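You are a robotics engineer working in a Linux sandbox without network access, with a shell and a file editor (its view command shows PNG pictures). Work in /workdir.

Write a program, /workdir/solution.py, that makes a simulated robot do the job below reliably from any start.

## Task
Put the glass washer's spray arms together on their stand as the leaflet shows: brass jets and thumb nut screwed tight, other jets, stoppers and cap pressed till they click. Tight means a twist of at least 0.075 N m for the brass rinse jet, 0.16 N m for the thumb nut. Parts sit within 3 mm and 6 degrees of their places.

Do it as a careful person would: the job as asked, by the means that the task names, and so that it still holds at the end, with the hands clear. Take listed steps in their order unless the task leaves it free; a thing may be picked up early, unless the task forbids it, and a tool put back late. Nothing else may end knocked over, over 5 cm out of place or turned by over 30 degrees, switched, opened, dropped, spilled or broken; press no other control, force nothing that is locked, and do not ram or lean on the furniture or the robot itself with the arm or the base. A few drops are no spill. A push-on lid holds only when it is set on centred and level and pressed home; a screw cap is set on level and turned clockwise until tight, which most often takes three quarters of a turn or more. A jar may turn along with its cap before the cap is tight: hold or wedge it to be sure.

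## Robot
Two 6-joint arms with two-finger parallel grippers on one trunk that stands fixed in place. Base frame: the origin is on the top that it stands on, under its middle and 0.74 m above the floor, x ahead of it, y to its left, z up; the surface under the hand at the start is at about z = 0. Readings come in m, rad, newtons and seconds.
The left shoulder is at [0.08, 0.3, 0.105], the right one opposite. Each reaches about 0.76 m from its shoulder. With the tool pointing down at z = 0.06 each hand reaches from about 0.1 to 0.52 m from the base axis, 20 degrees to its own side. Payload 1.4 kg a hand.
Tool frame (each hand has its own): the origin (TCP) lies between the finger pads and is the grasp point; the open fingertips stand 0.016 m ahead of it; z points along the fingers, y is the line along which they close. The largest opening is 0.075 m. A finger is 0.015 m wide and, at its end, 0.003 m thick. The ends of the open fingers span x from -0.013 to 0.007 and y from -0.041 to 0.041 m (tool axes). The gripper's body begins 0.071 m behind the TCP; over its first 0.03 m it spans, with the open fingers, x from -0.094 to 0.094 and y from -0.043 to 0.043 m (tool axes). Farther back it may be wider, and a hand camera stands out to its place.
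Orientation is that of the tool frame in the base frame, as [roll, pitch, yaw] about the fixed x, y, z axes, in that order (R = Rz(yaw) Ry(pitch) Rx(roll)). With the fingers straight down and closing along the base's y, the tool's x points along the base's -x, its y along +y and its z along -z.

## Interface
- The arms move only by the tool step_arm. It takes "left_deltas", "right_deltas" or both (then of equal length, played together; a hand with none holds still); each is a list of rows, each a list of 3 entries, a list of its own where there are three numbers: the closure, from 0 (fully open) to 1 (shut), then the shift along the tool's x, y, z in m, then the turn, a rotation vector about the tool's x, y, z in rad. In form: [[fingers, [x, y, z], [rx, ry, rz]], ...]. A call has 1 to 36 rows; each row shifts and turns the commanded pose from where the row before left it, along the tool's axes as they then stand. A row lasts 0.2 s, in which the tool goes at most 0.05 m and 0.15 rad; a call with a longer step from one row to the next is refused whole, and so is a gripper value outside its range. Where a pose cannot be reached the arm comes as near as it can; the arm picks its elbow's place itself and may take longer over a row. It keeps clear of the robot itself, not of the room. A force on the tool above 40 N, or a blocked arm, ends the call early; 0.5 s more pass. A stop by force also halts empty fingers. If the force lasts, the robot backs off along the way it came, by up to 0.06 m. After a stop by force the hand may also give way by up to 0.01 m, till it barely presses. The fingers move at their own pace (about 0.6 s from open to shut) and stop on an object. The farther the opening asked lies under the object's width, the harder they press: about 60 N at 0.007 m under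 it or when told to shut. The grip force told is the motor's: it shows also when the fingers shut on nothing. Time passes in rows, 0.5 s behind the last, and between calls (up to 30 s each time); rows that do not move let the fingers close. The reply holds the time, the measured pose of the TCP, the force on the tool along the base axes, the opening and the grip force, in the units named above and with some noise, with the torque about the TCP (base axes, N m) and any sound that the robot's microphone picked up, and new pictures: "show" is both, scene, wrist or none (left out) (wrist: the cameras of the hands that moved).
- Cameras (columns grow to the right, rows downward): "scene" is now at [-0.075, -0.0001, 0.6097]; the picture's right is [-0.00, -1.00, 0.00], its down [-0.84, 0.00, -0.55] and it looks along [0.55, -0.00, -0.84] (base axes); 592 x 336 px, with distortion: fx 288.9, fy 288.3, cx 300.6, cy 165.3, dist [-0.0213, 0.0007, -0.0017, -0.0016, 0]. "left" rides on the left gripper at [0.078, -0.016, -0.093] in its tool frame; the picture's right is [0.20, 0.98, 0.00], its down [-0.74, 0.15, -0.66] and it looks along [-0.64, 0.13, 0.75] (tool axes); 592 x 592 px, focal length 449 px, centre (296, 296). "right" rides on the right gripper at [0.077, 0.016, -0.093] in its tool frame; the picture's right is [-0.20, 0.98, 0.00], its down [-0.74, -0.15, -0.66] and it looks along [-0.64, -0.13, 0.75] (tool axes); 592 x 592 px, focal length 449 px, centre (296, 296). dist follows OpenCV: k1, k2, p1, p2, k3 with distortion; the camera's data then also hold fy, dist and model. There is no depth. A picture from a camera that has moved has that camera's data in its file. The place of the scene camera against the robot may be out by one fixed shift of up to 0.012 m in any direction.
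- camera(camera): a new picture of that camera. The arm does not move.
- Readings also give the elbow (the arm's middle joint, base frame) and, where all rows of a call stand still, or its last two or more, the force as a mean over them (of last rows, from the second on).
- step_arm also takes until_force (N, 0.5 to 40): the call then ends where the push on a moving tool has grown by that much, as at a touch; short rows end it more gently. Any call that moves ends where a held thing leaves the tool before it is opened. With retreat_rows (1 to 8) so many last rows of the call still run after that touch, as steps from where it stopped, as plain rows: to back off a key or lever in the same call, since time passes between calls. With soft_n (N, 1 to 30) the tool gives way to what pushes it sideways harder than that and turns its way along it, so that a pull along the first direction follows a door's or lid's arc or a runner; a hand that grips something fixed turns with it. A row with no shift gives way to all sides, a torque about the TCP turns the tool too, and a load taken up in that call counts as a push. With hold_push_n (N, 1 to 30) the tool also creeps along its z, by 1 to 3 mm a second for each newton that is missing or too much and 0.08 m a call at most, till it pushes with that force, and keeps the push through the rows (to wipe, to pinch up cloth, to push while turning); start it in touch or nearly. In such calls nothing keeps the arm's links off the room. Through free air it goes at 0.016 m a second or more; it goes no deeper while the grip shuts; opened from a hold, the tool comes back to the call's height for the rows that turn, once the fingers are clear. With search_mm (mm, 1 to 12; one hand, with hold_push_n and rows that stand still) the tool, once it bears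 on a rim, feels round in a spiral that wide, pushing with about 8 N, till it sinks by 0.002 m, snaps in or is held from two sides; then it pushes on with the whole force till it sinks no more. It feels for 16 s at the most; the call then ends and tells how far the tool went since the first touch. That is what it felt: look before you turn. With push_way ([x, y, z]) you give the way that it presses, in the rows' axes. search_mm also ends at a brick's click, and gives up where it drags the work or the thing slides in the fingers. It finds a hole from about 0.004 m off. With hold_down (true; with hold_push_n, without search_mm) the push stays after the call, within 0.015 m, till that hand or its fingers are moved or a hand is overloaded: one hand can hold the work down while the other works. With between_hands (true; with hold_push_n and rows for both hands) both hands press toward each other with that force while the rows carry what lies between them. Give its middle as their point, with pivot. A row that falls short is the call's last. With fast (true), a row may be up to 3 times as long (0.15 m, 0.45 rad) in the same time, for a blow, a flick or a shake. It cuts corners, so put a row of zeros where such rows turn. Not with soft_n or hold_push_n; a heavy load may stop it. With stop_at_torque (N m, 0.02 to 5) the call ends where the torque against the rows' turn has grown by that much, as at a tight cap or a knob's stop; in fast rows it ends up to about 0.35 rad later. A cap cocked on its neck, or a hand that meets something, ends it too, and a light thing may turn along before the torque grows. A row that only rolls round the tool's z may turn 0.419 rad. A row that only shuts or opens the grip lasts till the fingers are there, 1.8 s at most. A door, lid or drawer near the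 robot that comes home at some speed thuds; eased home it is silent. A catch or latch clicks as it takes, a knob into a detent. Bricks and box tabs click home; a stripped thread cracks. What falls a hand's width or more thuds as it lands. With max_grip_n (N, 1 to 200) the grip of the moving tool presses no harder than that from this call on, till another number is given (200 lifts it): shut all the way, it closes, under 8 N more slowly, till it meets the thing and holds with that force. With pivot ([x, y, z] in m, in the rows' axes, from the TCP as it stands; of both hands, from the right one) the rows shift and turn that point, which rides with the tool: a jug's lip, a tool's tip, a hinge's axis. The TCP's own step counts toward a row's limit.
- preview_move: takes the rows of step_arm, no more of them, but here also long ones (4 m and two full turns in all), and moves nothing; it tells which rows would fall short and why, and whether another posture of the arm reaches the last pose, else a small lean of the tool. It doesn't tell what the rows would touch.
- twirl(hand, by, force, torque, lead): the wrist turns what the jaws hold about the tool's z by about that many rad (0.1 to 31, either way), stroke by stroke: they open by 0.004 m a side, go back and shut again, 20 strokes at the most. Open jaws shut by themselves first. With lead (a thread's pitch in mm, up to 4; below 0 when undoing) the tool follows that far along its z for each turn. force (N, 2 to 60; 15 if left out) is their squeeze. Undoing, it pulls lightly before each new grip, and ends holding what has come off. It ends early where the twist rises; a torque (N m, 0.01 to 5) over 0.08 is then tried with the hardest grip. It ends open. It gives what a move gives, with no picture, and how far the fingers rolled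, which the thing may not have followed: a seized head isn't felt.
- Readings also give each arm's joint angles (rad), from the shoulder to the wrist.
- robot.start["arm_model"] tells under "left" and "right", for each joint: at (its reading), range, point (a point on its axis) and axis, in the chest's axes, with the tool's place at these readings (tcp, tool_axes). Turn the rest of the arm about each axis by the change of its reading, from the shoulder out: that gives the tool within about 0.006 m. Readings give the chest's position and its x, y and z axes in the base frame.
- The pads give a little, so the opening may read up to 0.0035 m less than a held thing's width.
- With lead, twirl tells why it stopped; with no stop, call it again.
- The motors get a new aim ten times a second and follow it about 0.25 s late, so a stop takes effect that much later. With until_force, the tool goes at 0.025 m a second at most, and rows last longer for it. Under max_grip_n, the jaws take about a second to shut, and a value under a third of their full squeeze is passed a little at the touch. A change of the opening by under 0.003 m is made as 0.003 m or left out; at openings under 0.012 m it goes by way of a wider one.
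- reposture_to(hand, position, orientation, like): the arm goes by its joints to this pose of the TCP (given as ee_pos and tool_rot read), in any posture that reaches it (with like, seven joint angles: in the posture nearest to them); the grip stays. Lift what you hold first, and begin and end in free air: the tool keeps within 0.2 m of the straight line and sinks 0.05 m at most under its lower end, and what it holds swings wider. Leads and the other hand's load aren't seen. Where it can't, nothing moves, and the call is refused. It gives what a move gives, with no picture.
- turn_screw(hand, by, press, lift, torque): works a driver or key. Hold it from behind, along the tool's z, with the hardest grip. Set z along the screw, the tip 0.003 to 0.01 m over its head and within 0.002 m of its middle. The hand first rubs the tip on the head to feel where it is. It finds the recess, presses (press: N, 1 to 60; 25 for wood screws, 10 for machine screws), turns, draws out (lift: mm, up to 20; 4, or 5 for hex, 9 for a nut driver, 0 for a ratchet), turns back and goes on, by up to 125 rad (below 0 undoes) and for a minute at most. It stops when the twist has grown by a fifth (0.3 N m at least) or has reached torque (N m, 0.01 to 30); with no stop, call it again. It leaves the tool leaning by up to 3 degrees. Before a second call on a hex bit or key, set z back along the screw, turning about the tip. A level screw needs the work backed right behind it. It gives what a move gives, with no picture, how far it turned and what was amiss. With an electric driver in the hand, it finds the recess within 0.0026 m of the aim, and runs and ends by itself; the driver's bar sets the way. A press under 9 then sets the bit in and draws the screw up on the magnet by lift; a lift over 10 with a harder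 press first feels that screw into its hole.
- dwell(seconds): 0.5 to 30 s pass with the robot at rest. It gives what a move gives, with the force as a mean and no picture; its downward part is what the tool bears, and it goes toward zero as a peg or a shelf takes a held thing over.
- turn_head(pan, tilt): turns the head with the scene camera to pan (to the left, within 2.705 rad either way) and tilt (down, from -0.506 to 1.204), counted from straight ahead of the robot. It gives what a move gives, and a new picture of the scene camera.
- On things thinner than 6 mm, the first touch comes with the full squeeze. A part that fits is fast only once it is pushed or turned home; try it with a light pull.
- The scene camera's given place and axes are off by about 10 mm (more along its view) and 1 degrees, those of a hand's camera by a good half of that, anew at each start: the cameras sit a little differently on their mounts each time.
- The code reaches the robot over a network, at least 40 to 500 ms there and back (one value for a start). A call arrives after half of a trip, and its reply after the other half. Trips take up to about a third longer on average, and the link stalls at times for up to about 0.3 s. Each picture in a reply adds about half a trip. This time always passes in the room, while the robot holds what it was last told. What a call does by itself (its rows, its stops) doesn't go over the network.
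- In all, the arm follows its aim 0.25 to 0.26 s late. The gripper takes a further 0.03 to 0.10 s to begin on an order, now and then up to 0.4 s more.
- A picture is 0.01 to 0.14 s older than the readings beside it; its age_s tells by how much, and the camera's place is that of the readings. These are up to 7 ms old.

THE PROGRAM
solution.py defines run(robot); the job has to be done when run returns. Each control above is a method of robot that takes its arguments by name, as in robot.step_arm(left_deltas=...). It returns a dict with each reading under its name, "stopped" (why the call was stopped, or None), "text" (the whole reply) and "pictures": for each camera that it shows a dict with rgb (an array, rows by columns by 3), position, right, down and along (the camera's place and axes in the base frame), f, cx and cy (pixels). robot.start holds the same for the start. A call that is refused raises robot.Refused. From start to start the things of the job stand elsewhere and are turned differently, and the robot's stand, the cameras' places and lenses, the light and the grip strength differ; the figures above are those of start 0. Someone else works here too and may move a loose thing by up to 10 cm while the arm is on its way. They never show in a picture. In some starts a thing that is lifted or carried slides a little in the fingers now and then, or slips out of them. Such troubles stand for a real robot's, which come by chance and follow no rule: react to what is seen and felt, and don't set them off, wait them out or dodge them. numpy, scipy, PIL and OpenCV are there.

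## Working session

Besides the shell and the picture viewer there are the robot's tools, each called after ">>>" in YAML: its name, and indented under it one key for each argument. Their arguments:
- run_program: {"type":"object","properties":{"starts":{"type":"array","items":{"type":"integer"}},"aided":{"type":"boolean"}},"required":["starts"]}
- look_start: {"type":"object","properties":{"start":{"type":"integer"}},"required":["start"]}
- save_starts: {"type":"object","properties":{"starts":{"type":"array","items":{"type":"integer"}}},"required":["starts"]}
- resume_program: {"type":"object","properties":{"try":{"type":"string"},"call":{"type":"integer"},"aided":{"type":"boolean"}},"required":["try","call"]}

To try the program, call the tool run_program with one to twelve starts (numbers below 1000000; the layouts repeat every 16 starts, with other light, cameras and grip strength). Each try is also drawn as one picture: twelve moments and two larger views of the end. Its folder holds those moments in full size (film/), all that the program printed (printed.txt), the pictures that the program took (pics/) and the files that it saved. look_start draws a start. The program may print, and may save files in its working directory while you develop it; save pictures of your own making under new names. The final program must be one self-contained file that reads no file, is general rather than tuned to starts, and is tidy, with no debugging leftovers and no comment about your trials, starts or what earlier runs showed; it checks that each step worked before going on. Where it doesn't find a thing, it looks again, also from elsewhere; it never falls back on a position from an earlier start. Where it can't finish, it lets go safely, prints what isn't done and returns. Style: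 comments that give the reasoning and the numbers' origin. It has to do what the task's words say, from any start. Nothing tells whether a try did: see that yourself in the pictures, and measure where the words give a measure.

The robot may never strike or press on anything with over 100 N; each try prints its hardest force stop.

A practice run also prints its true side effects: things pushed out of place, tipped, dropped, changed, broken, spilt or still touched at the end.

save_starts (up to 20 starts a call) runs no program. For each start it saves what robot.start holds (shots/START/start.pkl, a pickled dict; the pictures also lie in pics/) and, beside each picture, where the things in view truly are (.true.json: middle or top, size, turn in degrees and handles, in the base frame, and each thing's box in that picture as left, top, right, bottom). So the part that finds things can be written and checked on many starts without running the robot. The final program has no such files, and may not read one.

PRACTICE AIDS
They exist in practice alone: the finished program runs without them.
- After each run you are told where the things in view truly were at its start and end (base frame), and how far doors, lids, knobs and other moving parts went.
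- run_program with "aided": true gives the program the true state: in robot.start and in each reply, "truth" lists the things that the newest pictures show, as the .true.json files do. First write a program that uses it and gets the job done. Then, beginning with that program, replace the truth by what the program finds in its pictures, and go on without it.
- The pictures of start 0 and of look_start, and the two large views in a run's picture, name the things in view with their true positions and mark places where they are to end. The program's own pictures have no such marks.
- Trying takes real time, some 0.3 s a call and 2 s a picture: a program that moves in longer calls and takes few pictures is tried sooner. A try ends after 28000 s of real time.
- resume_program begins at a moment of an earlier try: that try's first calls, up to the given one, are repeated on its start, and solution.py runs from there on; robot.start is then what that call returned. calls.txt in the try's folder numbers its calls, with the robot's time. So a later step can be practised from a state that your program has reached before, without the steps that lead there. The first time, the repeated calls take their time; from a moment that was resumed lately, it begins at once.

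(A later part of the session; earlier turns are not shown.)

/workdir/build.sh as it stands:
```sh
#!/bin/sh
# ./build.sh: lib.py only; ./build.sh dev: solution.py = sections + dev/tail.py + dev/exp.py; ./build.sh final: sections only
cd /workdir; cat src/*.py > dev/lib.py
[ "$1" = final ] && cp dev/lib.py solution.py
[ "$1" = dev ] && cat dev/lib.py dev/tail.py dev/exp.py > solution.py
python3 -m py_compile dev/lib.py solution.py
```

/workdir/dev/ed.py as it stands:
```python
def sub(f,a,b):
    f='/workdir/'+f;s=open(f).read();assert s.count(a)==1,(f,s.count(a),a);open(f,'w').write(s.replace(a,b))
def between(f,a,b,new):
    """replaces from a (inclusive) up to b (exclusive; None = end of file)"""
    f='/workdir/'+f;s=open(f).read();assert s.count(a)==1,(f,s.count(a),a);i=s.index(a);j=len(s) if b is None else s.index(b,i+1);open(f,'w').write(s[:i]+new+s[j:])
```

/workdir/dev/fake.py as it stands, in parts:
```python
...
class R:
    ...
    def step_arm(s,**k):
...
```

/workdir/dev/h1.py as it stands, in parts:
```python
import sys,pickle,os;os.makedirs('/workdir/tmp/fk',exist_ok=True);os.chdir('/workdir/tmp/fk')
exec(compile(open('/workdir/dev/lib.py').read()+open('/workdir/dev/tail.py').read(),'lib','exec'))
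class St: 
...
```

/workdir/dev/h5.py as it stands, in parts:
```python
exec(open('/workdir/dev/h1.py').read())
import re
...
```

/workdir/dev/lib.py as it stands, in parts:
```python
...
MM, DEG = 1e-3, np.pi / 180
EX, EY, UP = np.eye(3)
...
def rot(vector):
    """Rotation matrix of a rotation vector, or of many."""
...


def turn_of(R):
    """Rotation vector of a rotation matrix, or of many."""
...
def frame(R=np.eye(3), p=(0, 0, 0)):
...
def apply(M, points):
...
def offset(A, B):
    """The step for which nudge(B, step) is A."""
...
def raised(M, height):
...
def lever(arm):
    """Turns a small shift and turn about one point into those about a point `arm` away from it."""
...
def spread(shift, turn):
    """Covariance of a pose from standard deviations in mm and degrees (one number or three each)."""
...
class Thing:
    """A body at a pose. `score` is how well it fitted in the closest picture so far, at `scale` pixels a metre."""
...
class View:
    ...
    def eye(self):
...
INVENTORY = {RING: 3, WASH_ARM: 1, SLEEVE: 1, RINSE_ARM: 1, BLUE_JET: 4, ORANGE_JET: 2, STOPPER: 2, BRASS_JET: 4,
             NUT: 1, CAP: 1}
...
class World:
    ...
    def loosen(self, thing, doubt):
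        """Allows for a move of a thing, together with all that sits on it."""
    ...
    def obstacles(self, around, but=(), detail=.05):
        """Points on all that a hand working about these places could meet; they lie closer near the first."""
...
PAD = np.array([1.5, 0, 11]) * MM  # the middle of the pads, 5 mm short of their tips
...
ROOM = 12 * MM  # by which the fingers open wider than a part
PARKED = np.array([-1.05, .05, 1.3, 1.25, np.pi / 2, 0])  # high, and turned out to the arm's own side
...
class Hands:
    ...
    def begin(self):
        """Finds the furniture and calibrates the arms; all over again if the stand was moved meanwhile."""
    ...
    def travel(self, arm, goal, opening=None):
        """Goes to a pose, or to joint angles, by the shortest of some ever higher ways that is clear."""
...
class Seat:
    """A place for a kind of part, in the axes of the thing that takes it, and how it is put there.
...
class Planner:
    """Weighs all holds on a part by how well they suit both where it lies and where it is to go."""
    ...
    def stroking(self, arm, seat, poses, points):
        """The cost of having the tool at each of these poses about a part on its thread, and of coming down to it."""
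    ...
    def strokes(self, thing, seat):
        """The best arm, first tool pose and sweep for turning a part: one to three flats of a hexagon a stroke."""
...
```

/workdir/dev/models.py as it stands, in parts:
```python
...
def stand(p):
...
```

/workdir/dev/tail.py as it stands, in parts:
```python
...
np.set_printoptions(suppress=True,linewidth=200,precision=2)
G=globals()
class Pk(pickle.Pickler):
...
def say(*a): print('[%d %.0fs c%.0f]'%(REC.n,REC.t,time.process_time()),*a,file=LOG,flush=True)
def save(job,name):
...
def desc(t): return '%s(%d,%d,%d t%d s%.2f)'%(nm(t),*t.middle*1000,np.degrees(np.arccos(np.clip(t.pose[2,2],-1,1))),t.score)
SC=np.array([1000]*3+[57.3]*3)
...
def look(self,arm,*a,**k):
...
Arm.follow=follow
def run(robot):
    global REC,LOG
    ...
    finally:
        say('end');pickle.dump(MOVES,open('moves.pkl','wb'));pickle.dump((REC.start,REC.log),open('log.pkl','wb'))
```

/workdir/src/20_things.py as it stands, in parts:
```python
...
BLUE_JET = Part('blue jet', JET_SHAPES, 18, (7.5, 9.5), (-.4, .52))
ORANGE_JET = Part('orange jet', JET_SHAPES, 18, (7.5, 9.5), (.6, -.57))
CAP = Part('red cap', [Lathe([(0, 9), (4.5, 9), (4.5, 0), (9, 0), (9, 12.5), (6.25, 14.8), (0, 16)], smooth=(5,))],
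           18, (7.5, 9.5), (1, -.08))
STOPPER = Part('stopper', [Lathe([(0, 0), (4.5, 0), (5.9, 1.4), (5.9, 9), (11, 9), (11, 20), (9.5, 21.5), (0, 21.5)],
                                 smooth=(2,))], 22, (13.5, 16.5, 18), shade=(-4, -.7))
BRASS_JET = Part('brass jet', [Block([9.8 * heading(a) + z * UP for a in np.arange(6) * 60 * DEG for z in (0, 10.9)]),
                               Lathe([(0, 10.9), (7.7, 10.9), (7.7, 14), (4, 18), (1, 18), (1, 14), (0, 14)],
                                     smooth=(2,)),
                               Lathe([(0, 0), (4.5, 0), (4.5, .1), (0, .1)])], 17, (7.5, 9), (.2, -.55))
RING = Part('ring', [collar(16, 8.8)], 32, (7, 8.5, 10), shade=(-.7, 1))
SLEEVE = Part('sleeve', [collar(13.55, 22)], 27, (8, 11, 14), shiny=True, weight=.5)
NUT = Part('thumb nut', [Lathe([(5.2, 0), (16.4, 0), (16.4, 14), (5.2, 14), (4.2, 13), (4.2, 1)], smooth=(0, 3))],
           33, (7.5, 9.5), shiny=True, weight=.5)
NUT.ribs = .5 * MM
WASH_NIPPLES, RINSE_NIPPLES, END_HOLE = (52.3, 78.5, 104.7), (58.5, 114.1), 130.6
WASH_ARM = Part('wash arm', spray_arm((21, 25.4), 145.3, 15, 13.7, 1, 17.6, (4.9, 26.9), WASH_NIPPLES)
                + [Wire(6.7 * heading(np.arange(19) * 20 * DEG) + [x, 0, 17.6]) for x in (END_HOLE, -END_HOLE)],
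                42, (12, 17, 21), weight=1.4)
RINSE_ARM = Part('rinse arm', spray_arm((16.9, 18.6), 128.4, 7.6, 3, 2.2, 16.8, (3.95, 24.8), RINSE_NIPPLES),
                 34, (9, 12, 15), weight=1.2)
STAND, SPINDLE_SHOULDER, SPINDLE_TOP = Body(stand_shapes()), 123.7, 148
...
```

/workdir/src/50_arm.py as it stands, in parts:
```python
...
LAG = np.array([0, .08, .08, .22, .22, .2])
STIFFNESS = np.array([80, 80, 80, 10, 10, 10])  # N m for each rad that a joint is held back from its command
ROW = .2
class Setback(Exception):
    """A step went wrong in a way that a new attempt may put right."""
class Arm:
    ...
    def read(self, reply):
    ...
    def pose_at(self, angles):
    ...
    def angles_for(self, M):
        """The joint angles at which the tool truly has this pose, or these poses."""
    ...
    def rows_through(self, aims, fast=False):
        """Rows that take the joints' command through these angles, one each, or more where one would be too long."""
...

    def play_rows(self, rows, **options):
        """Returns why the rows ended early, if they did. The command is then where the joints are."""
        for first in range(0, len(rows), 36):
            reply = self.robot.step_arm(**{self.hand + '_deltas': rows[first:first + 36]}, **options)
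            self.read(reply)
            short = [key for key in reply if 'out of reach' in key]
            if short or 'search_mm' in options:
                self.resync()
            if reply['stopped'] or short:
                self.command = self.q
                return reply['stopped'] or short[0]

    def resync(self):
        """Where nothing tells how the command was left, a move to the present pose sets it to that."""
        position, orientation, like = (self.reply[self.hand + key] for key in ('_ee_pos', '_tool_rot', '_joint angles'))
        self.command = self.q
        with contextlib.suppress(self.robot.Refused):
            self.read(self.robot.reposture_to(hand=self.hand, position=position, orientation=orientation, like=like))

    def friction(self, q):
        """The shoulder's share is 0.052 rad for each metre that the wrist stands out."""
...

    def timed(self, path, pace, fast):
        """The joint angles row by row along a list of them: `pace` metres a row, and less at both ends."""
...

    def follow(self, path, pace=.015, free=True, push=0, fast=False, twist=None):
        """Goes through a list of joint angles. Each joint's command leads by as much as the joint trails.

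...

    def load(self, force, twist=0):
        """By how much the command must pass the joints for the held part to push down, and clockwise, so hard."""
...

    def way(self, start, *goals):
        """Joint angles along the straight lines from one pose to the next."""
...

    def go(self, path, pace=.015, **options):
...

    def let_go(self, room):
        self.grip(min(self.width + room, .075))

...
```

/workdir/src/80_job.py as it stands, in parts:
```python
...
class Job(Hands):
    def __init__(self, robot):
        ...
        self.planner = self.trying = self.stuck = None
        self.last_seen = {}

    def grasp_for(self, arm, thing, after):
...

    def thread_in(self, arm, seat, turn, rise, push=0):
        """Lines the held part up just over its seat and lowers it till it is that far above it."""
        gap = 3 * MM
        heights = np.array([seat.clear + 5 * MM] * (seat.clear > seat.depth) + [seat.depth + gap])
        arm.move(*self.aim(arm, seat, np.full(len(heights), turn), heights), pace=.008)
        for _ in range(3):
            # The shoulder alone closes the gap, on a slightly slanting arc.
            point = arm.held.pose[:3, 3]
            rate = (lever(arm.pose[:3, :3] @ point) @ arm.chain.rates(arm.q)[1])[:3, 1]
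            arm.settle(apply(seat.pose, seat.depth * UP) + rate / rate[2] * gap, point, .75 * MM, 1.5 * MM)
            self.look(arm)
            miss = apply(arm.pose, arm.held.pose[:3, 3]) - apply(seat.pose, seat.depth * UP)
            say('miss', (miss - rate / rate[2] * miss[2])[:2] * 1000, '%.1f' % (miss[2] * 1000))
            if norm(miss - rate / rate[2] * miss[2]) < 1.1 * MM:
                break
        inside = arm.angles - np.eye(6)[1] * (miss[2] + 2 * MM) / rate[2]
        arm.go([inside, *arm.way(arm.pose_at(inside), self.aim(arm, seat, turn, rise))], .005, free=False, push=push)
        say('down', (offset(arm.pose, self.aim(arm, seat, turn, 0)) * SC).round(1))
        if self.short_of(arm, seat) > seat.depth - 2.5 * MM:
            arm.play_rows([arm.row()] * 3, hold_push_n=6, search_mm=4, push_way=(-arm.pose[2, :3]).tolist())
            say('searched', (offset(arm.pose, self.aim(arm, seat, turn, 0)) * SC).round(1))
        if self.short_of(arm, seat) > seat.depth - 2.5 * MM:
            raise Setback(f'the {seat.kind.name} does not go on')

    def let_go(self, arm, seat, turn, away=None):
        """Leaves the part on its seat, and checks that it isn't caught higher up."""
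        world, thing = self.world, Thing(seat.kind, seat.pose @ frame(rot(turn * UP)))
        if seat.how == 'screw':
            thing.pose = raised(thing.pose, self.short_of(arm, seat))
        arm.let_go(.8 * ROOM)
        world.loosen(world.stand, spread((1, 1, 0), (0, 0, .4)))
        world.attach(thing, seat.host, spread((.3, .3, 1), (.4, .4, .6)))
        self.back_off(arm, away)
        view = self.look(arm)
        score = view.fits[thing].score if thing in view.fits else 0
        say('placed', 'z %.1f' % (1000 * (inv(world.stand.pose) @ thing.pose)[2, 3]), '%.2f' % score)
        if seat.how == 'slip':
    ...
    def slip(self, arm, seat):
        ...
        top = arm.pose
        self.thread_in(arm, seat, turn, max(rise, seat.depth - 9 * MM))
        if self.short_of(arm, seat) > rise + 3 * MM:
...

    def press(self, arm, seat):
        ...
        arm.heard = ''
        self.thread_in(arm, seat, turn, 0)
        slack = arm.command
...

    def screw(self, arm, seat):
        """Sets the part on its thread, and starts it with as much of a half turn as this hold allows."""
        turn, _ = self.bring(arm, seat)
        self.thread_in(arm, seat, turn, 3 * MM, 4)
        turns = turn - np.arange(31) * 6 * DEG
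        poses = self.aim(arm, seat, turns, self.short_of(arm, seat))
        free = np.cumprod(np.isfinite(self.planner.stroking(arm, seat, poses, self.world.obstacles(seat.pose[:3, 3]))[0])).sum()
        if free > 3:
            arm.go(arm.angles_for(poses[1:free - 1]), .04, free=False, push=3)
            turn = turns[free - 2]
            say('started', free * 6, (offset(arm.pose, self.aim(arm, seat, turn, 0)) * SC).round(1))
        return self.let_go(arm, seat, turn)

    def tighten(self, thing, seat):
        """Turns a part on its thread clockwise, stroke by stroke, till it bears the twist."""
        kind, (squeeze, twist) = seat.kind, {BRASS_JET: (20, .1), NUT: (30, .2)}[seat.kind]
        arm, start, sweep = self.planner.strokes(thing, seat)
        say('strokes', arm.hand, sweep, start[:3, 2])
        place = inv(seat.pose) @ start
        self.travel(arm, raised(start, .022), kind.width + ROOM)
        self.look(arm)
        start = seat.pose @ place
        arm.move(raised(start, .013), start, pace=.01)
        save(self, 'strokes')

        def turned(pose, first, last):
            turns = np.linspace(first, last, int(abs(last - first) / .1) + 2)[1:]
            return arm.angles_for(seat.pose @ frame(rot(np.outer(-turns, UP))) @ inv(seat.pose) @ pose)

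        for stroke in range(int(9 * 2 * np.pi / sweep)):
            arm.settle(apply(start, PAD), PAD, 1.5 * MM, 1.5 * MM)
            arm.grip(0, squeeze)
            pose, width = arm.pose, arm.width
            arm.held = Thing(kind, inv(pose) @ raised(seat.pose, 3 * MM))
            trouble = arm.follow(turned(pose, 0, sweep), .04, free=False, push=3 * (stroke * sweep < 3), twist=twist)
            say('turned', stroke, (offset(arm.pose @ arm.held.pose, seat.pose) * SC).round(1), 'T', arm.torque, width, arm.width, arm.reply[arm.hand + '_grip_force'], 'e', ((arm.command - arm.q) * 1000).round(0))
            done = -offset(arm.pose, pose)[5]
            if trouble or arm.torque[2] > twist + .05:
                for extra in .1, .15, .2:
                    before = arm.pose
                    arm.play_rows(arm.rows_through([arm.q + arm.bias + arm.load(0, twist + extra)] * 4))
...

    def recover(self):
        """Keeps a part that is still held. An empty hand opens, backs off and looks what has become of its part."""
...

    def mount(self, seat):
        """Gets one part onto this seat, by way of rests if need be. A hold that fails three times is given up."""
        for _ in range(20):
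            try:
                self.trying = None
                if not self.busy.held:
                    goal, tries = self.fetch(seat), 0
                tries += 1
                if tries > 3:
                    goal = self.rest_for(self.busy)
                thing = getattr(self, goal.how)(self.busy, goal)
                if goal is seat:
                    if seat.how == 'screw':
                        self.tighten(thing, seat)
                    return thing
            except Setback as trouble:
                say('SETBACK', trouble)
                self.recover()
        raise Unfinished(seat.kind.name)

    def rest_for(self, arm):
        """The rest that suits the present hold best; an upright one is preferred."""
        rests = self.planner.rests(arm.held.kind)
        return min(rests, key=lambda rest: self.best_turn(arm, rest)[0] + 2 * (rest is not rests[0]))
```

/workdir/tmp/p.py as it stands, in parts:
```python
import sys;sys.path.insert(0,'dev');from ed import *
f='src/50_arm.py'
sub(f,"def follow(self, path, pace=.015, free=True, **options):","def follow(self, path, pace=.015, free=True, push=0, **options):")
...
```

```bash
cd /workdir
cat > /tmp/p6.py <<'EOF'
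import sys; sys.path.insert(0,'/workdir/dev')
from ed import *
f='src/50_arm.py'
between(f,"    def play_rows(self, rows, **options):","    def friction(self, q):",'''    def play_rows(self, rows, **options):
        """Returns why the rows ended early, if they did."""
        for first in range(0, len(rows), 36):
            reply = self.robot.step_arm(**{self.hand + '_deltas': rows[first:first + 36]}, **options)
            self.read(reply)
            trouble = reply['stopped'] or next((key for key in reply if 'out of reach' in key), None)
            if trouble:
                self.resync()
                return trouble

    def resync(self):
        """No reading tells where a stop left the command, but a move to the present pose sets it to that."""
        position, orientation, like = (self.reply[self.hand + key] for key in ('_ee_pos', '_tool_rot', '_joint angles'))
        self.command = self.q
        with contextlib.suppress(self.robot.Refused):
            self.read(self.robot.reposture_to(hand=self.hand, position=position, orientation=orientation, like=like))

''')
between(f,"    def follow(self, path,","    def load(self",'''    def follow(self, path, pace=.015, free=True, push=0, twist=0, fast=False):
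        """Goes through a list of joint angles. Each joint's command leads by as much as the joint trails.

        In free air the command then goes back to the joint, which would otherwise slip on at the next jolt.
        A held part is pushed down with `push` all the way, and tried with `twist` at the end.
        """
        if np.isnan(path).any():
            return 'a pose is out of reach'
        q = self.timed(path, pace, fast)
        steps = np.pad(np.diff(q, axis=0) * (np.ptp(q, axis=0) > 1e-3), ((1, 1), (0, 0)))
        aims, way = [], np.zeros(6)
        bias = self.bias + (self.load(push - self.held.kind.weight) if self.held else 0)
        for here, friction, before, after in zip(q, self.friction(q), steps, steps[1:]):
            way = np.where(np.abs(after) > 1e-4, np.sign(after), way)
            aim = here + bias + (friction + self.error[42:48]) * way + LAG * (before + after) / (2 * ROW)
            aims.append(np.where(way, aim, self.command))
        aims += [aims[-1] + (self.load(0, twist, q[-1]) if twist else 0)] * 2 + [aims[-1] - friction * way] * free
        trouble = self.play_rows(self.rows_through(aims, fast), fast=fast)
        if free and not trouble:
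            self.bias = self.bias + .2 * np.clip(q[-1] - self.angles, -.01, .01) * np.abs(way)
            if np.abs(q[-1] - self.angles).max() > .04:  # friction and sag leave a quarter of that at the most
                self.resync()
        return trouble

''')
between(f,"    def load(self, force, twist=0):","    def way(self",'''    def load(self, force, twist=0, q=None):
        """By how much the command must pass the joints for the held part to push down, and clockwise, so hard."""
        q = self.q if q is None else q
        rates = lever(self.pose_at(q)[:3, :3] @ self.held.pose[:3, 3]) @ self.chain.rates(q)[1]
        return -(force * rates[2] + twist * rates[5]) / STIFFNESS

''')
f='src/20_things.py'
sub(f,"NUT.ribs = .5 * MM\n","""NUT.ribs = .5 * MM
# The turns of each thread, the twist asked for (N m), and a squeeze (N) at which the pads slip at about twice that.
THREADS = {BRASS_JET: (3, .075, 25), NUT: (6, .16, 35)}
""")
f='src/80_job.py'
between(f,"    def thread_in(self","    def let_go",'''    def thread_in(self, arm, seat, turn, rise, push=0):
        """Lines the held part up just over its seat and lowers it till it is that far above it. Returns its turn."""
        gap = 3 * MM
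        heights = np.array([seat.clear + 5 * MM] * (seat.clear > seat.depth) + [seat.depth + gap])
        arm.move(*self.aim(arm, seat, np.full(len(heights), turn), heights), pace=.008)
        for _ in range(3):
            # The shoulder alone closes the gap, on a slightly slanting arc.
            point = arm.held.pose[:3, 3]
            rate = (lever(arm.pose[:3, :3] @ point) @ arm.chain.rates(arm.q)[1])[:3, 1]
            arm.settle(apply(seat.pose, seat.depth * UP) + rate / rate[2] * gap, point, .75 * MM, 1.5 * MM)
            self.look(arm)
            miss = apply(arm.pose, arm.held.pose[:3, 3]) - apply(seat.pose, seat.depth * UP)
            say('miss', (miss - rate / rate[2] * miss[2])[:2] * 1000, '%.1f' % (miss[2] * 1000))
            if norm(miss - rate / rate[2] * miss[2]) < 1.1 * MM:
                break
        inside = arm.angles - np.eye(6)[1] * (miss[2] + 2 * MM) / rate[2]
        arm.go([inside, *arm.way(arm.pose_at(inside), self.aim(arm, seat, turn, rise))], .005, free=False, push=push)
        say('down', (offset(arm.pose, self.aim(arm, seat, turn, 0)) * SC).round(1))
        if self.short_of(arm, seat) > seat.depth - 2.5 * MM and not seat.kind.long:
            turn -= self.turn_on(arm, seat, turn, 60 * DEG, 6)  # with all joints moving, a chamfer can steer the hand
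        if self.short_of(arm, seat) > seat.depth - 2.5 * MM:
            raise Setback(f'the {seat.kind.name} does not go on')
        return turn

    def turn_on(self, arm, seat, turn, angle, push):
        """Pushes the held part down and turns it clockwise by as much of the angle as the hold allows."""
        angles = np.arange(0, angle + .1, .1)
        poses = self.aim(arm, seat, turn - angles, self.short_of(arm, seat))
        cost = self.planner.stroking(arm, seat, poses, self.world.obstacles(seat.pose[:3, 3]))[0]
        last = np.cumprod(np.isfinite(cost)).sum() - 2
        if last < 2 or arm.follow(arm.angles_for(poses[1:last + 1]), .04, free=False, push=push):
            return 0
        say('turned on', last * 6, (offset(arm.pose, self.aim(arm, seat, turn - angles[last], 0)) * SC).round(1))
        return angles[last]

''')
sub(f,"""        self.thread_in(arm, seat, turn, max(rise""","""        turn = self.thread_in(arm, seat, turn, max(rise""")
sub(f,"""        self.thread_in(arm, seat, turn, 0)""","""        turn = self.thread_in(arm, seat, turn, 0)""")
between(f,"    def screw(self, arm, seat):","    def recover(self):",'''    def screw(self, arm, seat):
        """Sets the part on its thread, and starts it with up to half a turn."""
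        turn = self.thread_in(arm, seat, self.bring(arm, seat)[0], 3 * MM, 4)
        self.screwed = self.turn_on(arm, seat, turn, np.pi, 3)
        return self.let_go(arm, seat, turn - self.screwed)

    @staticmethod
    def swing(arm, seat, pose, first, last):
        """The joint angles as a pose of the tool goes clockwise about a seat's axis, from one angle to another."""
        turns = np.linspace(first, last, int(abs(last - first) / .1) + 2)[1:]
        return arm.angles_for(seat.pose @ frame(rot(np.outer(-turns, UP))) @ inv(seat.pose) @ pose)

    def stroke(self, arm, seat, sweep):
        """Grips the part, turns it and lets go. Tells whether it was tight.

        The pads slip before the thread can take harm. Near its end the turn goes by steps, each with a check: the
        twist read is the true one plus up to 0.1 N m of friction, and a tight hexagon pries the fingers apart.
        """
        turns, tight, squeeze = THREADS[seat.kind]
        arm.grip(0, squeeze)
        try:
            if abs(arm.width - seat.kind.width) > 4 * MM:
                raise Setback(f'the fingers missed the {seat.kind.name}')
            pose, narrowest, done = arm.pose, arm.width, 0
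            arm.held = Thing(seat.kind, inv(pose) @ seat.pose)
            while done < sweep - .01:
                slack = (turns - .2) * 2 * np.pi - self.screwed
                step = min(sweep - done, max(slack, 20 * DEG))
                arm.go(self.swing(arm, seat, pose, done, done + step), .04, free=False, push=3 * (self.screwed < 4), twist=.3)
                done, self.screwed, narrowest = done + step, self.screwed + step, min(narrowest, arm.width)
                say('turned %.2f' % (self.screwed / 2 / np.pi), (offset(arm.pose @ arm.held.pose, seat.pose) * SC).round(1), 'T', arm.torque, arm.width, arm.reply[arm.hand + '_grip_force'])
                if slack < .5 and (arm.torque[2] > tight + .13 or arm.width > narrowest + 1.3 * MM):
                    return True
        finally:
            arm.let_go(ROOM)

    def tighten(self, thing, seat):
        arm, start, sweep = self.planner.strokes(thing, seat)
        say('strokes', arm.hand, '%.1f' % sweep, start[:3, 2])
        self.trying, place = (arm, start), inv(seat.pose) @ start
        self.travel(arm, raised(start, .022), seat.kind.width + ROOM)
        self.look(arm)
        start = seat.pose @ place
        arm.move(raised(start, .013), start, pace=.01)
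        self.world.loosen(thing, spread((0, 0, 4), (0, 0, 30)))
        while self.screwed < (THREADS[seat.kind][0] + 3) * 2 * np.pi:
            arm.settle(apply(start, PAD), PAD, 1.5 * MM, 1.5 * MM)
            if self.stroke(arm, seat, sweep):
                thing.pose = frame(thing.pose[:3, :3], seat.pose[:3, 3])
                self.world.loosen(self.world.stand, spread((1, 1, 0), (0, 0, 1)))
                self.back_off(arm)
                self.look(arm)
                return say('home', desc(thing), (offset(thing.pose, seat.pose) * SC).round(1))
            arm.go(self.swing(arm, seat, start, sweep, 0), .04, fast=True)
        raise Unfinished(f'the {seat.kind.name} does not come tight')

''')
between(f,"    def mount(self, seat):","    def rest_for(self",'''    def mount(self, seat):
        """Gets one part onto this seat, by way of rests if need be. A hold that fails three times is given up."""
        goal, thing, tries, trouble = seat, None, 0, None
        for _ in range(20):
            try:
                self.trying = None
                while not thing:
                    if not self.busy.held:
                        goal, tries = self.fetch(seat), 0
                    tries += 1
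                    if tries > 3:
                        goal = self.rest_for(self.busy)
                    thing = getattr(self, goal.how)(self.busy, goal)
                    if not thing:
                        break
                if thing and seat.how == 'screw':
                    self.tighten(thing, seat)
                if thing:
                    save(self, seat.kind.name)
                    return thing
            except (Setback, self.robot.Refused) as setback:
                say('SETBACK', setback)
                trouble = setback
                self.recover()
        raise Unfinished(trouble)

''')
sub(f,'''                while not thing:
                    if not self.busy.held:
                        goal, tries = self.fetch(seat), 0
                    tries += 1
                    if tries > 3:
                        goal = self.rest_for(self.busy)
                    thing = getattr(self, goal.how)(self.busy, goal)
                    if not thing:
                        break
''','''                if not thing:
                    if not self.busy.held:
                        goal, tries = self.fetch(seat), 0
                    tries += 1
                    if tries > 3:
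                        goal = self.rest_for(self.busy)
                    thing = getattr(self, goal.how)(self.busy, goal)
''')
sub(f,"        self.last_seen = {}\n","        self.last_seen, self.screwed, self.done = {}, 0, []\n")
sub(f,"                    save(self, seat.kind.name)\n","                    self.done.append(seat.kind)\n                    save(self, seat.kind.name)\n")
s=open('/workdir/'+f).read()+'''
    def assemble(self):
        """The leaflet's steps in their order. The heights (mm) are those of the collar, the forks and the nipples."""
        self.begin()
        self.planner, stand = Planner(self.world), self.world.stand

        def on_spindle(kind, z, turn=0):
            return self.mount(Seat(kind, 'slip', stand, (0, 0, z), SPINDLE_SHOULDER - z, SPINDLE_TOP - z, rot(turn * UP)))

        def in_pairs(kind, how, host, x, z, depth):
            for end in 1, -1:
                self.mount(Seat(kind, how, host, (end * x, 0, z), depth, depth))

        on_spindle(RING, 26.8)
        wash_arm = on_spindle(WASH_ARM, 37.8)
        for kind, x in zip((BLUE_JET, BLUE_JET, ORANGE_JET), WASH_NIPPLES):
            in_pairs(kind, 'press', wash_arm, x, 17.9, 9)
        in_pairs(STOPPER, 'press', wash_arm, END_HOLE, 8.6, 9)
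        on_spindle(SLEEVE, 63)
        on_spindle(RING, 85.8)
        rinse_arm = on_spindle(RINSE_ARM, 94.3, np.pi / 2)
        for x in RINSE_NIPPLES:
            in_pairs(BRASS_JET, 'screw', rinse_arm, x, 16.8, 8)
        on_spindle(RING, 113.3)
        self.mount(Seat(NUT, 'screw', stand, (0, 0, SPINDLE_SHOULDER), *[SPINDLE_TOP - SPINDLE_SHOULDER] * 2))
        self.mount(Seat(CAP, 'press', stand, (0, 0, SPINDLE_TOP - 9), 9, 9))

    def leave(self):
        """Sets down what is still held, and takes the hand out of the way."""
        arm = self.busy
        for _ in range(3):
            with contextlib.suppress(Setback, self.robot.Refused):
                if arm.held:
                    self.rest(arm, self.rest_for(arm))
                return self.travel(arm, PARKED)


def run(robot):
    job = Job(robot)
    try:
        job.assemble()
    except (Unfinished, Setback, robot.Refused) as trouble:
        left = [f'{count - job.done.count(kind)} {kind.name}' for kind, count in INVENTORY.items()
                if job.done.count(kind) < count]
        print(f'Not finished: {trouble}. Not in place: {", ".join(left)}.')
    else:
        print('All parts are in place, clicked in or screwed tight.')
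    if job.busy:
        job.leave()
'''
open('/workdir/'+f,'w').write(s)
f='dev/tail.py'
sub(f,"def run(robot):","real_run=run\ndef run(robot):")
sub(f,"pickle.dump((REC.start,REC.log),open('log.pkl','wb'))","pickle.dump((REC.start,[(n,k,{a:({c:{x:y for x,y in p.items() if x!='rgb' or KEEP} for c,p in b.items()} if a=='pictures' else b) for a,b in r.items()}) for n,k,r in REC.log]),open('log.pkl','wb'))")
sub(f,"G=globals()","G=globals();KEEP=True")
EOF
python3 /tmp/p6.py; du -sh runs runs/026_start0 runs/026_start0/log.pkl runs/026_start0/pics; ls -la runs/026_start0/ck*; df -h /workdir | tail -1; ls runs/026_start0/pics | head -5
```

```text
1.7G	runs
-rw-r--r-- 1 agent agent 3333725 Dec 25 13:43 runs/026_start0/ck_332_strokes.pkl
-rw-r--r-- 1 agent agent 3333730 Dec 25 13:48 runs/026_start0/ck_387_tight_brass_jet.pkl
-rw-r--r-- 1 agent agent 3333642 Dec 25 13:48 runs/026_start0/ck_390_b2.pkl
-rw-r--r-- 1 agent agent 3333789 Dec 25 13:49 runs/026_start0/ck_407_r3.pkl
-rw-r--r-- 1 agent agent 3360681 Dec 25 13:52 runs/026_start0/ck_446_strokes.pkl
-rw-r--r-- 1 agent agent 3360680 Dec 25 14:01 runs/026_start0/ck_527_tight_thumb_nut.pkl
-rw-r--r-- 1 agent agent 3360588 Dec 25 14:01 runs/026_start0/ck_530_nut.pkl
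-rw-r--r-- 1 agent agent 3360660 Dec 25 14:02 runs/026_start0/ck_552_cap.pkl
/dev/vda        252G  3.6G   78G   5% /
261_right.json
261_right.png
263_right.json
263_right.png
267_right.json
```

```bash
cd /workdir; cat > dev/exp.py <<'EOF'
def experiment(robot):
    jobs=[];init=Job.__init__
    def grab(self,r): init(self,r);jobs.append(self)
    Job.__init__=grab
    real_run(robot);job=jobs[0];w=job.world
    if norm(np.array(robot.start['left_ee_pos'])-[0.3977, 0.2948, 0.111])<.0006 and CAP in job.done:
      for kind in BRASS_JET,NUT:
        thing=[t for t in w.built if t.kind is kind][0];seat=Seat(kind,'screw',thing,(0,0,0),8,8)
        arm,start,sweep=job.planner.strokes(thing,seat)
        job.travel(arm,raised(start,.022),kind.width+ROOM);job.look(arm);arm.move(raised(start,.013),start,pace=.01);arm.settle(apply(start,PAD),PAD,.0015,.0015)
        arm.grip(0);arm.held=Thing(kind,inv(arm.pose)@seat.pose);p0=arm.pose;arm.heard=''
        for T in np.arange(.2,1.6,.1):
            arm.play_rows(arm.rows_through([arm.q+arm.bias+arm.load(0,T)]*4));d=offset(arm.pose,p0)*SC
            say('strip %.1f'%T,arm.torque,arm.width,d.round(1),arm.heard)
            if d[5]<-20 or arm.heard: break
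        arm.let_go(ROOM);job.back_off(arm);job.look(arm);say(desc(w.stand),turn_of(w.stand.pose[:3,:3])*57.3)
EOF
./build.sh dev; python3 -m pyflakes dev/lib.py 2>&1 | grep -v -e "'say'" -e "'SC'" -e "'desc'" -e "'save'" | head
```

```text
python3.13: No module named pyflakes
```

>>> run_program:
  starts: [0,3,4,8]

```text
start 0: the program ran to its end; ended at 1835 s after 659 calls; force stops 0; side effects: none; picture: runs/027_start0/film.png
truly, at the start (base frame, m): spray arm stand middle [0.325, -0.105, 0.074], turned -90.0 degrees; bearing ring middle [0.277, 0.379, 0.013], turned -76.0 degrees; bearing ring middle [0.333, 0.191, 0.013], turned 28.0 degrees; bearing ring middle [0.369, 0.134, 0.013], turned 164.0 degrees; spacer sleeve middle [0.447, 0.262, 0.019], turned -85.0 degrees; wash arm middle [0.325, 0.335, 0.032], turned 0.0 degrees; rinse arm middle [0.268, 0.22, 0.021], turned 103.0 degrees; drive jet middle [0.314, -0.539, 0.009], turned 84.0 degrees; wash jet middle [0.423, -0.502, 0.017], turned 110.0 degrees; wash jet middle [0.459, -0.37, 0.017], turned -27.0 degrees; wash jet middle [0.253, -0.375, 0.017], turned 70.0 degrees; wash jet middle [0.267, -0.321, 0.017], turned 116.0 degrees; drive jet middle [0.272, -0.451, 0.017], turned -96.0 degrees; end stopper middle [0.364, -0.47, 0.019], turned -178.0 degrees; end stopper middle [0.428, -0.424, 0.019], turned 156.0 degrees; brass rinse jet middle [0.269, -0.41, 0.017], turned -9.0 degrees
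truly, at the end (base frame, m): spray arm stand middle [0.325, -0.105, 0.074], turned -90.0 degrees; bearing ring middle [0.325, -0.105, 0.092], turned 136.0 degrees; bearing ring middle [0.325, -0.105, 0.119], turned -77.0 degrees; spacer sleeve middle [0.325, -0.106, 0.076], turned 150.0 degrees; wash arm middle [0.325, -0.106, 0.053], turned -90.0 degrees; rinse arm middle [0.324, -0.105, 0.109], turned 90.0 degrees; drive jet middle [0.326, -0.21, 0.066], turned 85.0 degrees; wash jet middle [0.325, -0.054, 0.066], turned -77.0 degrees; wash jet middle [0.325, -0.158, 0.066], turned -28.0 degrees; wash jet middle [0.325, -0.184, 0.066], turned -85.0 degrees; wash jet middle [0.324, -0.028, 0.066], turned -72.0 degrees; drive jet middle [0.324, -0.002, 0.066], turned 105.0 degrees; end stopper middle [0.326, -0.236, 0.059], turned 37.0 degrees; end stopper middle [0.324, 0.024, 0.059], turned -23.0 degrees; brass rinse jet middle [0.382, -0.105, 0.121], turned 52.0 degrees; brass rinse jet middle [0.212, -0.104, 0.121], turned 172.0 degrees
All parts are in place, clicked in or screwed tight.

start 3: the program ran to its end; ended at 957 s after 287 calls; force stops 0; side effects: none; picture: runs/027_start3/film.png
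truly, at the start (base frame, m): spray arm stand middle [0.325, -0.105, 0.074], turned -90.0 degrees; bearing ring middle [0.357, 0.368, 0.013], turned -112.0 degrees; bearing ring middle [0.303, 0.186, 0.013], turned -114.0 degrees; bearing ring middle [0.37, 0.089, 0.005], turned -126.0 degrees; spacer sleeve middle [0.45, 0.187, 0.019], turned -8.0 degrees; wash arm middle [0.325, 0.335, 0.032], turned 0.0 degrees; rinse arm middle [0.278, 0.209, 0.023], turned -53.0 degrees; drive jet middle [0.264, -0.525, 0.017], turned -55.0 degrees; wash jet middle [0.526, -0.465, 0.009], turned -88.0 degrees; wash jet middle [0.434, -0.526, 0.017], turned 121.0 degrees; wash jet middle [0.369, -0.394, 0.017], turned -7.0 degrees; wash jet middle [0.291, -0.39, 0.017], turned 87.0 degrees; drive jet middle [0.25, -0.308, 0.017], turned 10.0 degrees; end stopper middle [0.155, -0.325, 0.011], turned 80.0 degrees; end stopper middle [0.22, -0.37, 0.021], turned -90.0 degrees; brass rinse jet middle [0.292, -0.31, 0.017], turned -90.0 degrees
truly, at the end (base frame, m): spray arm stand middle [0.325, -0.105, 0.074], turned -90.0 degrees; bearing ring middle [0.357, 0.369, 0.013], turned -110.0 degrees; bearing ring middle [0.37, 0.089, 0.005], turned -126.0 degrees; spacer sleeve middle [0.453, 0.191, 0.019], turned -6.0 degrees; wash arm middle [0.324, -0.104, 0.053], turned -90.0 degrees; rinse arm middle [0.281, 0.21, 0.023], turned -52.0 degrees; drive jet middle [0.324, -0.208, 0.066], turned 25.0 degrees; wash jet middle [0.325, -0.026, 0.066], turned 87.0 degrees; wash jet middle [0.325, -0.052, 0.066], turned -24.0 degrees; wash jet middle [0.324, -0.182, 0.066], turned -166.0 degrees; wash jet middle [0.324, -0.156, 0.066], turned 62.0 degrees; drive jet middle [0.325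, 0.0, 0.066], turned 174.0 degrees; end stopper middle [0.155, -0.325, 0.011], turned 80.0 degrees; end stopper middle [0.324, -0.234, 0.059], turned 81.0 degrees; brass rinse jet middle [0.292, -0.31, 0.017], turned -90.0 degrees; brass rinse jet middle [0.33, -0.313, 0.017], turned -79.0 degrees
Not finished: no hold on a stopper will do. Not in place: 2 ring, 1 sleeve, 1 rinse arm, 1 stopper, 4 brass jet, 1 thumb nut, 1 red cap.

start 4: the program ran to its end; ended at 873 s after 291 calls; force stops 0; side effects: none; picture: runs/027_start4/film.png
truly, at the start (base frame, m): spray arm stand middle [0.325, -0.105, 0.074], turned -90.0 degrees; bearing ring middle [0.169, 0.237, 0.013], turned -79.0 degrees; bearing ring middle [0.445, 0.079, 0.005], turned 20.0 degrees; bearing ring middle [0.277, 0.082, 0.005], turned 18.0 degrees; spacer sleeve middle [0.433, 0.145, 0.019], turned -38.0 degrees; wash arm middle [0.317, 0.339, 0.032], turned -1.0 degrees; rinse arm middle [0.315, 0.249, 0.031], turned -91.0 degrees; drive jet middle [0.496, -0.381, 0.009], turned 78.0 degrees; wash jet middle [0.318, -0.569, 0.009], turned 155.0 degrees; wash jet middle [0.502, -0.481, 0.009], turned 93.0 degrees; wash jet middle [0.343, -0.316, 0.017], turned 159.0 degrees; wash jet middle [0.33, -0.363, 0.017], turned 112.0 degrees; drive jet middle [0.331, -0.404, 0.017], turned -50.0 degrees; end stopper middle [0.211, -0.471, 0.019], turned -118.0 degrees; end stopper middle [0.182, -0.41, 0.019], turned 36.0 degrees; brass rinse jet middle [0.28, -0.404, 0.017], turned -27.0 degrees
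truly, at the end (base frame, m): spray arm stand middle [0.325, -0.105, 0.074], turned -90.0 degrees; bearing ring middle [0.445, 0.079, 0.005], turned 20.0 degrees; bearing ring middle [0.277, 0.082, 0.005], turned 18.0 degrees; spacer sleeve middle [0.435, 0.146, 0.019], turned -37.0 degrees; wash arm middle [0.325, -0.105, 0.053], turned -90.0 degrees; rinse arm middle [0.316, 0.249, 0.031], turned -91.0 degrees; drive jet middle [0.496, -0.381, 0.009], turned 78.0 degrees; wash jet middle [0.318, -0.569, 0.009], turned 155.0 degrees; wash jet middle [0.502, -0.481, 0.009], turned 93.0 degrees; wash jet middle [0.325, -0.157, 0.066], turned 23.0 degrees; wash jet middle [0.325, -0.053, 0.066], turned -114.0 degrees; drive jet middle [0.331, -0.404, 0.017], turned -50.0 degrees; end stopper middle [0.211, -0.471, 0.019], turned -118.0 degrees; end stopper middle [0.182, -0.41, 0.019], turned 36.0 degrees; brass rinse jet middle [0.28, -0.404, 0.017], turned -27.0 degrees; brass rinse jet middle [0.29, -0.347, 0.017], turned 155.0 degrees
Not finished: no hold on a blue jet will do. Not in place: 2 ring, 1 sleeve, 1 rinse arm, 2 blue jet, 2 orange jet, 2 stopper, 4 brass jet, 1 thumb nut, 1 red cap.

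start 8: the program ran to its end; ended at 773 s after 281 calls; force stops 0; side effects: none; picture: runs/027_start8/film.png
truly, at the start (base frame, m): spray arm stand middle [0.34, -0.123, 0.074], turned 90.0 degrees; bearing ring middle [0.216, 0.222, 0.013], turned 75.0 degrees; bearing ring middle [0.315, 0.112, 0.013], turned 163.0 degrees; bearing ring middle [0.303, 0.162, 0.013], turned -98.0 degrees; spacer sleeve middle [0.406, 0.344, 0.016], turned 103.0 degrees; wash arm middle [0.325, 0.285, 0.032], turned 0.0 degrees; rinse arm middle [0.325, 0.195, 0.031], turned -90.0 degrees; drive jet middle [0.389, -0.352, 0.017], turned -61.0 degrees; wash jet middle [0.415, -0.534, 0.017], turned -44.0 degrees; wash jet middle [0.201, -0.455, 0.017], turned -85.0 degrees; wash jet middle [0.333, -0.36, 0.017], turned -54.0 degrees; wash jet middle [0.273, -0.44, 0.017], turned 179.0 degrees; drive jet middle [0.27, -0.402, 0.017], turned 66.0 degrees; end stopper middle [0.128, -0.568, 0.011], turned -63.0 degrees; end stopper middle [0.196, -0.498, 0.019], turned -131.0 degrees; brass rinse jet middle [0.349, -0.414, 0.017], turned 3.0 degrees
truly, at the end (base frame, m): spray arm stand middle [0.276, -0.099, 0.074], turned 88.0 degrees; bearing ring middle [0.218, 0.217, 0.013], turned 77.0 degrees; bearing ring middle [0.308, 0.16, 0.013], turned -95.0 degrees; spacer sleeve middle [0.405, 0.345, 0.016], turned 101.0 degrees; wash arm middle [0.276, -0.099, 0.053], turned -92.0 degrees; rinse arm middle [0.329, 0.194, 0.031], turned -88.0 degrees; drive jet middle [0.272, -0.203, 0.066], turned -139.0 degrees; wash jet middle [0.278, -0.047, 0.066], turned 109.0 degrees; wash jet middle [0.279, -0.022, 0.066], turned 26.0 degrees; wash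 jet middle [0.274, -0.151, 0.066], turned -48.0 degrees; wash jet middle [0.273, -0.177, 0.066], turned 42.0 degrees; drive jet middle [0.28, 0.004, 0.066], turned 109.0 degrees; end stopper middle [0.128, -0.568, 0.011], turned -63.0 degrees; end stopper middle [0.271, -0.229, 0.059], turned 126.0 degrees; brass rinse jet middle [0.349, -0.414, 0.017], turned 3.0 degrees; brass rinse jet middle [0.281, -0.484, 0.017], turned -123.0 degrees
Not finished: no hold on a stopper will do. Not in place: 2 ring, 1 sleeve, 1 rinse arm, 1 stopper, 4 brass jet, 1 thumb nut, 1 red cap.
```

```bash
cd /workdir; grep -e strip -e turned -e home -e strokes -e SETB -e STOP -e STAND\( runs/027_start0/log.txt | cut -c1-130 | awk '/turned [0-9]/{if($5+0<2.7||($5+0>3.3&&$5+0<5.7))next}1' | head -90
```

```text
[186 493s c108] SETBACK no sleeve lies there
[225 596s c131] SETBACK a pose is out of reach
[254 677s c151] turned on 102 [-1.7  2.3  1.4  0.1  0.5 -0.7]
[257 681s c153] strokes right 3.1 [-0.02  0.08 -1.  ]
[279 765s c155] turned 2.77 [ -1.4   1.1  -0.4   0.1   1.  177.6] T [ 0.   -0.03  0.04] 0.0163 23.5
[283 775s c155] turned 2.83 [ -0.4   0.3  -0.6  -0.   -0.4 -23. ] T [-0.01  0.17  0.08] 0.0163 20.2
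[284 777s c155] turned 2.88 [  0.1   0.6  -1.1  -0.3  -0.4 -43. ] T [-0.02  0.02  0.06] 0.0163 20.9
[285 779s c155] turned 2.94 [  0.2   0.3  -1.1  -0.1  -0.7 -62.5] T [0.   0.14 0.09] 0.0163 20.5
[286 782s c155] turned 2.99 [  0.2  -0.2   0.2   0.2  -0.7 -82.1] T [-0.02  0.08  0.19] 0.0163 20.8
[287 784s c155] turned 3.05 [   0.6   -0.5    0.     0.1   -0.9 -101.7] T [0.02 0.04 0.27] 0.0182 25.2
[290 788s c156] home brass jet(374,-105,119 t0 s0.00) [  0.   -0.1  -1.1   0.1   0.1 -37.3]
[303 826s c161] turned on 186 [ 0.2  1.2  3.7  0.1  0.3 -1.5]
[306 830s c162] strokes right 3.1 [ 0.  0. -1.]
[327 910s c164] turned 2.80 [  -0.2    0.9   -1.1    0.    -0.5 -113.7] T [-0.01 -0.03  0.04] 0.0167 21.8
[328 912s c164] turned 2.86 [  -0.2    0.8    0.    -0.    -0.4 -133.3] T [-0.05  0.01  0.05] 0.0167 21.4
[329 915s c164] turned 2.91 [  -0.2    0.7   -0.6   -0.1   -0.9 -153.4] T [ 0.   -0.07  0.05] 0.0163 21.5
[330 917s c164] turned 2.97 [  -0.1    0.7   -0.2    0.1   -0.7 -172.7] T [-0.02 -0.12  0.14] 0.0163 21.8
[331 919s c164] turned 2.99 [ -0.1   0.5  -0.1   0.    1.  178. ] T [-0.03 -0.01  0.14] 0.0163 22.0
[335 930s c164] turned 3.05 [ -0.9   0.7  -0.4   0.1   0.1 -21.8] T [-0.03  0.02  0.27] 0.0182 26.4
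[338 933s c166] home brass jet(256,-103,121 t0 s0.00) [  0.1   0.    0.3  -0.1  -0.2 -29.8]
[352 970s c173] turned on 60 [-2.9  0.1  1.6 -0.8  1.4 -1.4]
[353 974s c173] turned on 66 [-3.2  0.2  1.5 -0.2  0.6 -1.5]
[356 977s c174] strokes right 2.1 [ 0.05  0.17 -0.98]
[393 1090s c176] turned 2.80 [  -1.3   -1.6    0.4   -0.7   -0.7 -108.4] T [ 0.03 -0.07  0.05] 0.0163 22.5
[394 1093s c176] turned 2.84 [  -1.5   -1.4    0.2   -0.8   -0.7 -123.2] T [ 0.06 -0.08  0.08] 0.0163 22.7
[398 1102s c176] turned 2.90 [ -0.4  -2.5  -0.7  -0.8   0.  -23.1] T [ 0.04 -0.02  0.19] 0.0163 22.3
[399 1105s c176] turned 2.95 [  1.1  -1.6  -0.9  -0.7  -0.5 -42. ] T [0.   0.02 0.3 ] 0.0179 25.9
[402 1109s c176] home brass jet(429,-106,119 t0 s0.00) [  -0.1   -0.    -1.2   -0.3   -0.5 -132.9]
[415 1145s c183] turned on 60 [-2.  -0.2  8.7 -0.5  0.  -1.4]
[415 1145s c183] SETBACK the brass jet does not go on
[423 1166s c186] turned on 84 [-0.9  1.6  4.4 -0.2  0.1 -1.3]
[426 1170s c188] strokes right 3.1 [ 0.  0. -1.]
[451 1258s c190] turned 2.72 [  1.2  -1.6  -0.1  -0.2   1.  177.1] T [-0.03  0.    0.07] 0.0163 22.4
[456 1270s c190] turned 2.80 [  1.2   0.1  -0.2   0.2  -0.8 -30.9] T [-0.03  0.18  0.04] 0.0163 20.3
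[457 1272s c190] turned 2.86 [  1.4   0.4  -0.5   0.1  -1.1 -51. ] T [-0.07  0.14  0.08] 0.0163 21.2
[458 1275s c190] turned 2.91 [  1.2  -0.1  -0.7  -0.2  -1.2 -70.9] T [0.03 0.01 0.05] 0.0163 20.4
[459 1277s c190] turned 2.97 [  1.6  -0.2  -0.3   0.2  -1.2 -90.1] T [0.   0.02 0.13] 0.0163 21.0
[460 1279s c190] turned 3.02 [   2.7    0.8   -0.1    0.7   -1.1 -109.1] T [0.06 0.05 0.34] 0.0171 24.9
[463 1283s c192] home brass jet(202,-102,122 t0 s0.00) [ -0.    0.    1.2  -0.2   0.1 -38.1]
[484 1342s c205] SETBACK no thumb nut lies there
[512 1434s c241] SETBACK right hand out of reach, approached as far as the arm can
[518 1456s c257] SETBACK no hold on a thumb nut will do
[536 1504s c269] turned on 12 [ 0.9  0.3  5.7 -0.4  0.3 -0.9]
[539 1508s c271] strokes right 3.1 [-0.05  0.07 -1.  ]
[570 1614s c273] turned 3.03 [  1.8  -1.2  -0.6  -0.8   1.5 176.8] T [-0.11  0.08  0.06] 0.0323 34.1
[594 1702s c274] turned 5.80 [   1.8   -0.3   -0.     0.3   -0.8 -100.2] T [ 0.05 -0.01  0.09] 0.0323 31.8
[595 1704s c274] turned 5.86 [   1.8   -0.3   -0.3    0.2   -0.9 -120.2] T [ 0.13 -0.05  0.07] 0.0323 31.4
[596 1706s c274] turned 5.91 [   1.8   -0.9   -0.3    0.3   -1.1 -138.8] T [ 0.18 -0.06  0.25] 0.0323 31.4
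[597 1709s c274] turned 5.97 [   2.    -1.6   -0.2    0.8   -1.6 -156.6] T [ 0.08 -0.07  0.63] 0.0323 32.7
[600 1712s c275] home thumb nut(315,-105,131 t0 s0.00) [ 0.   0.  -0.5 -0.   0.  48.5]
[622 1775s c289] strip 0.2 [-0.03  0.09  0.22] 0.016 [ 0.4 -0.3 -0.1 -0.  -0.2 -0.3] 
[623 1776s c289] strip 0.3 [0.   0.11 0.32] 0.016 [ 0.3 -0.8  0.  -0.  -0.2 -0.4] 
[624 1778s c289] strip 0.4 [0.   0.07 0.43] 0.016 [ 0.4 -1.1  0.2 -0.  -0.2 -0.6] 
[625 1779s c289] strip 0.5 [-0.06  0.07  0.54] 0.016 [ 0.7 -1.4  0.4 -0.  -0.2 -0.8] 
[626 1781s c289] strip 0.6 [-0.04  0.08  0.56] 0.016 [ 0.7 -1.7  0.4 -0.1 -0.2 -1.1] 
[627 1782s c289] strip 0.7 [-0.05  0.12  0.66] 0.016 [ 0.8 -1.7  0.4 -0.  -0.2 -1.5] 
[628 1784s c289] strip 0.8 [-0.09  0.04  0.71] 0.016 [ 0.8 -1.9  0.4 -0.  -0.2 -2.1] 
[629 1785s c289] strip 0.9 [-0.1   0.03  0.79] 0.0163 [ 0.7 -2.  -0.1  0.  -0.2 -2.9] 
[630 1787s c289] strip 1.0 [-0.1   0.03  0.85] 0.0163 [ 0.6 -2.3 -0.1  0.1 -0.3 -3.7] 
[631 1788s c289] strip 1.1 [-0.1   0.05  0.86] 0.0163 [ 0.7 -2.4 -0.1  0.2 -0.3 -5.1] 
[632 1790s c289] strip 1.2 [-0.08  0.05  0.76] 0.0167 [ 1.  -2.6  0.2  0.4 -0.6 -7.7] 
[633 1791s c289] strip 1.3 [-0.07  0.08  0.7 ] 0.0175 [  1.1  -2.9   0.4   0.5  -0.7 -11.1] 
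[634 1793s c289] strip 1.4 [-0.07  0.06  0.65] 0.0179 [  0.6  -3.9   0.4   0.8  -1.  -15.5] 
[635 1794s c289] strip 1.5 [-0.08  0.1   0.53] 0.0182 [  0.4  -4.2   0.4   1.1  -1.3 -21.1] 
[638 1798s c290] STAND(315,-105,75 t0 s0.00) [-0.02 -0.05 89.64]
[643 1811s c294] strip 0.2 [ 0.07 -0.05  0.22] 0.0323 [ 0.  -0.3  0.  -0.  -0.  -0.2] 
[644 1813s c294] strip 0.3 [-0.02 -0.03  0.3 ] 0.0323 [ 0.1 -0.6 -0.3 -0.  -0.  -0.6] 
[645 1814s c294] strip 0.4 [-0.11  0.04  0.36] 0.0323 [ 0.3 -0.8 -0.2 -0.  -0.  -0.9] 
[646 1816s c294] strip 0.5 [-0.11  0.01  0.38] 0.0323 [ 0.4 -1.2 -0.2  0.  -0.1 -1.4] 
[647 1818s c294] strip 0.6 [-0.15  0.    0.45] 0.0323 [ 0.4 -1.3 -0.2  0.1 -0.2 -1.9] 
[648 1819s c294] strip 0.7 [-0.12  0.07  0.49] 0.0323 [ 0.5 -1.5 -0.   0.1 -0.3 -2.7] 
[649 1820s c294] strip 0.8 [-0.18  0.02  0.61] 0.0323 [ 0.6 -1.5 -0.1  0.4 -0.3 -3.3] 
[650 1822s c294] strip 0.9 [-0.18  0.08  0.71] 0.0323 [ 0.8 -1.6  0.1  0.4 -0.4 -4.2] 
[651 1824s c294] strip 1.0 [-0.24  0.1   0.76] 0.0323 [ 1.  -1.7  0.   0.5 -0.6 -5. ] 
[652 1825s c294] strip 1.1 [-0.33  0.14  0.89] 0.0323 [ 1.1 -1.8  0.2  0.6 -0.6 -5.5] 
[653 1826s c294] strip 1.2 [-0.25  0.15  0.98] 0.0323 [ 1.2 -2.   0.2  0.6 -0.7 -6.5] 
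[654 1828s c294] strip 1.3 [-0.29  0.15  0.91] 0.0327 [ 1.2 -2.3  0.5  0.9 -0.9 -8.4] 
[655 1829s c294] strip 1.4 [-0.46  0.14  0.74] 0.0331 [  1.4  -2.6   0.6   1.4  -1.2 -11.5] 
[656 1831s c294] strip 1.5 [-0.44  0.26  0.66] 0.0331 [  1.5  -2.9   0.5   2.   -1.7 -15.7] 
[659 1835s c295] STAND(315,-105,75 t0 s0.00) [ 0.02 -0.04 89.65]
```

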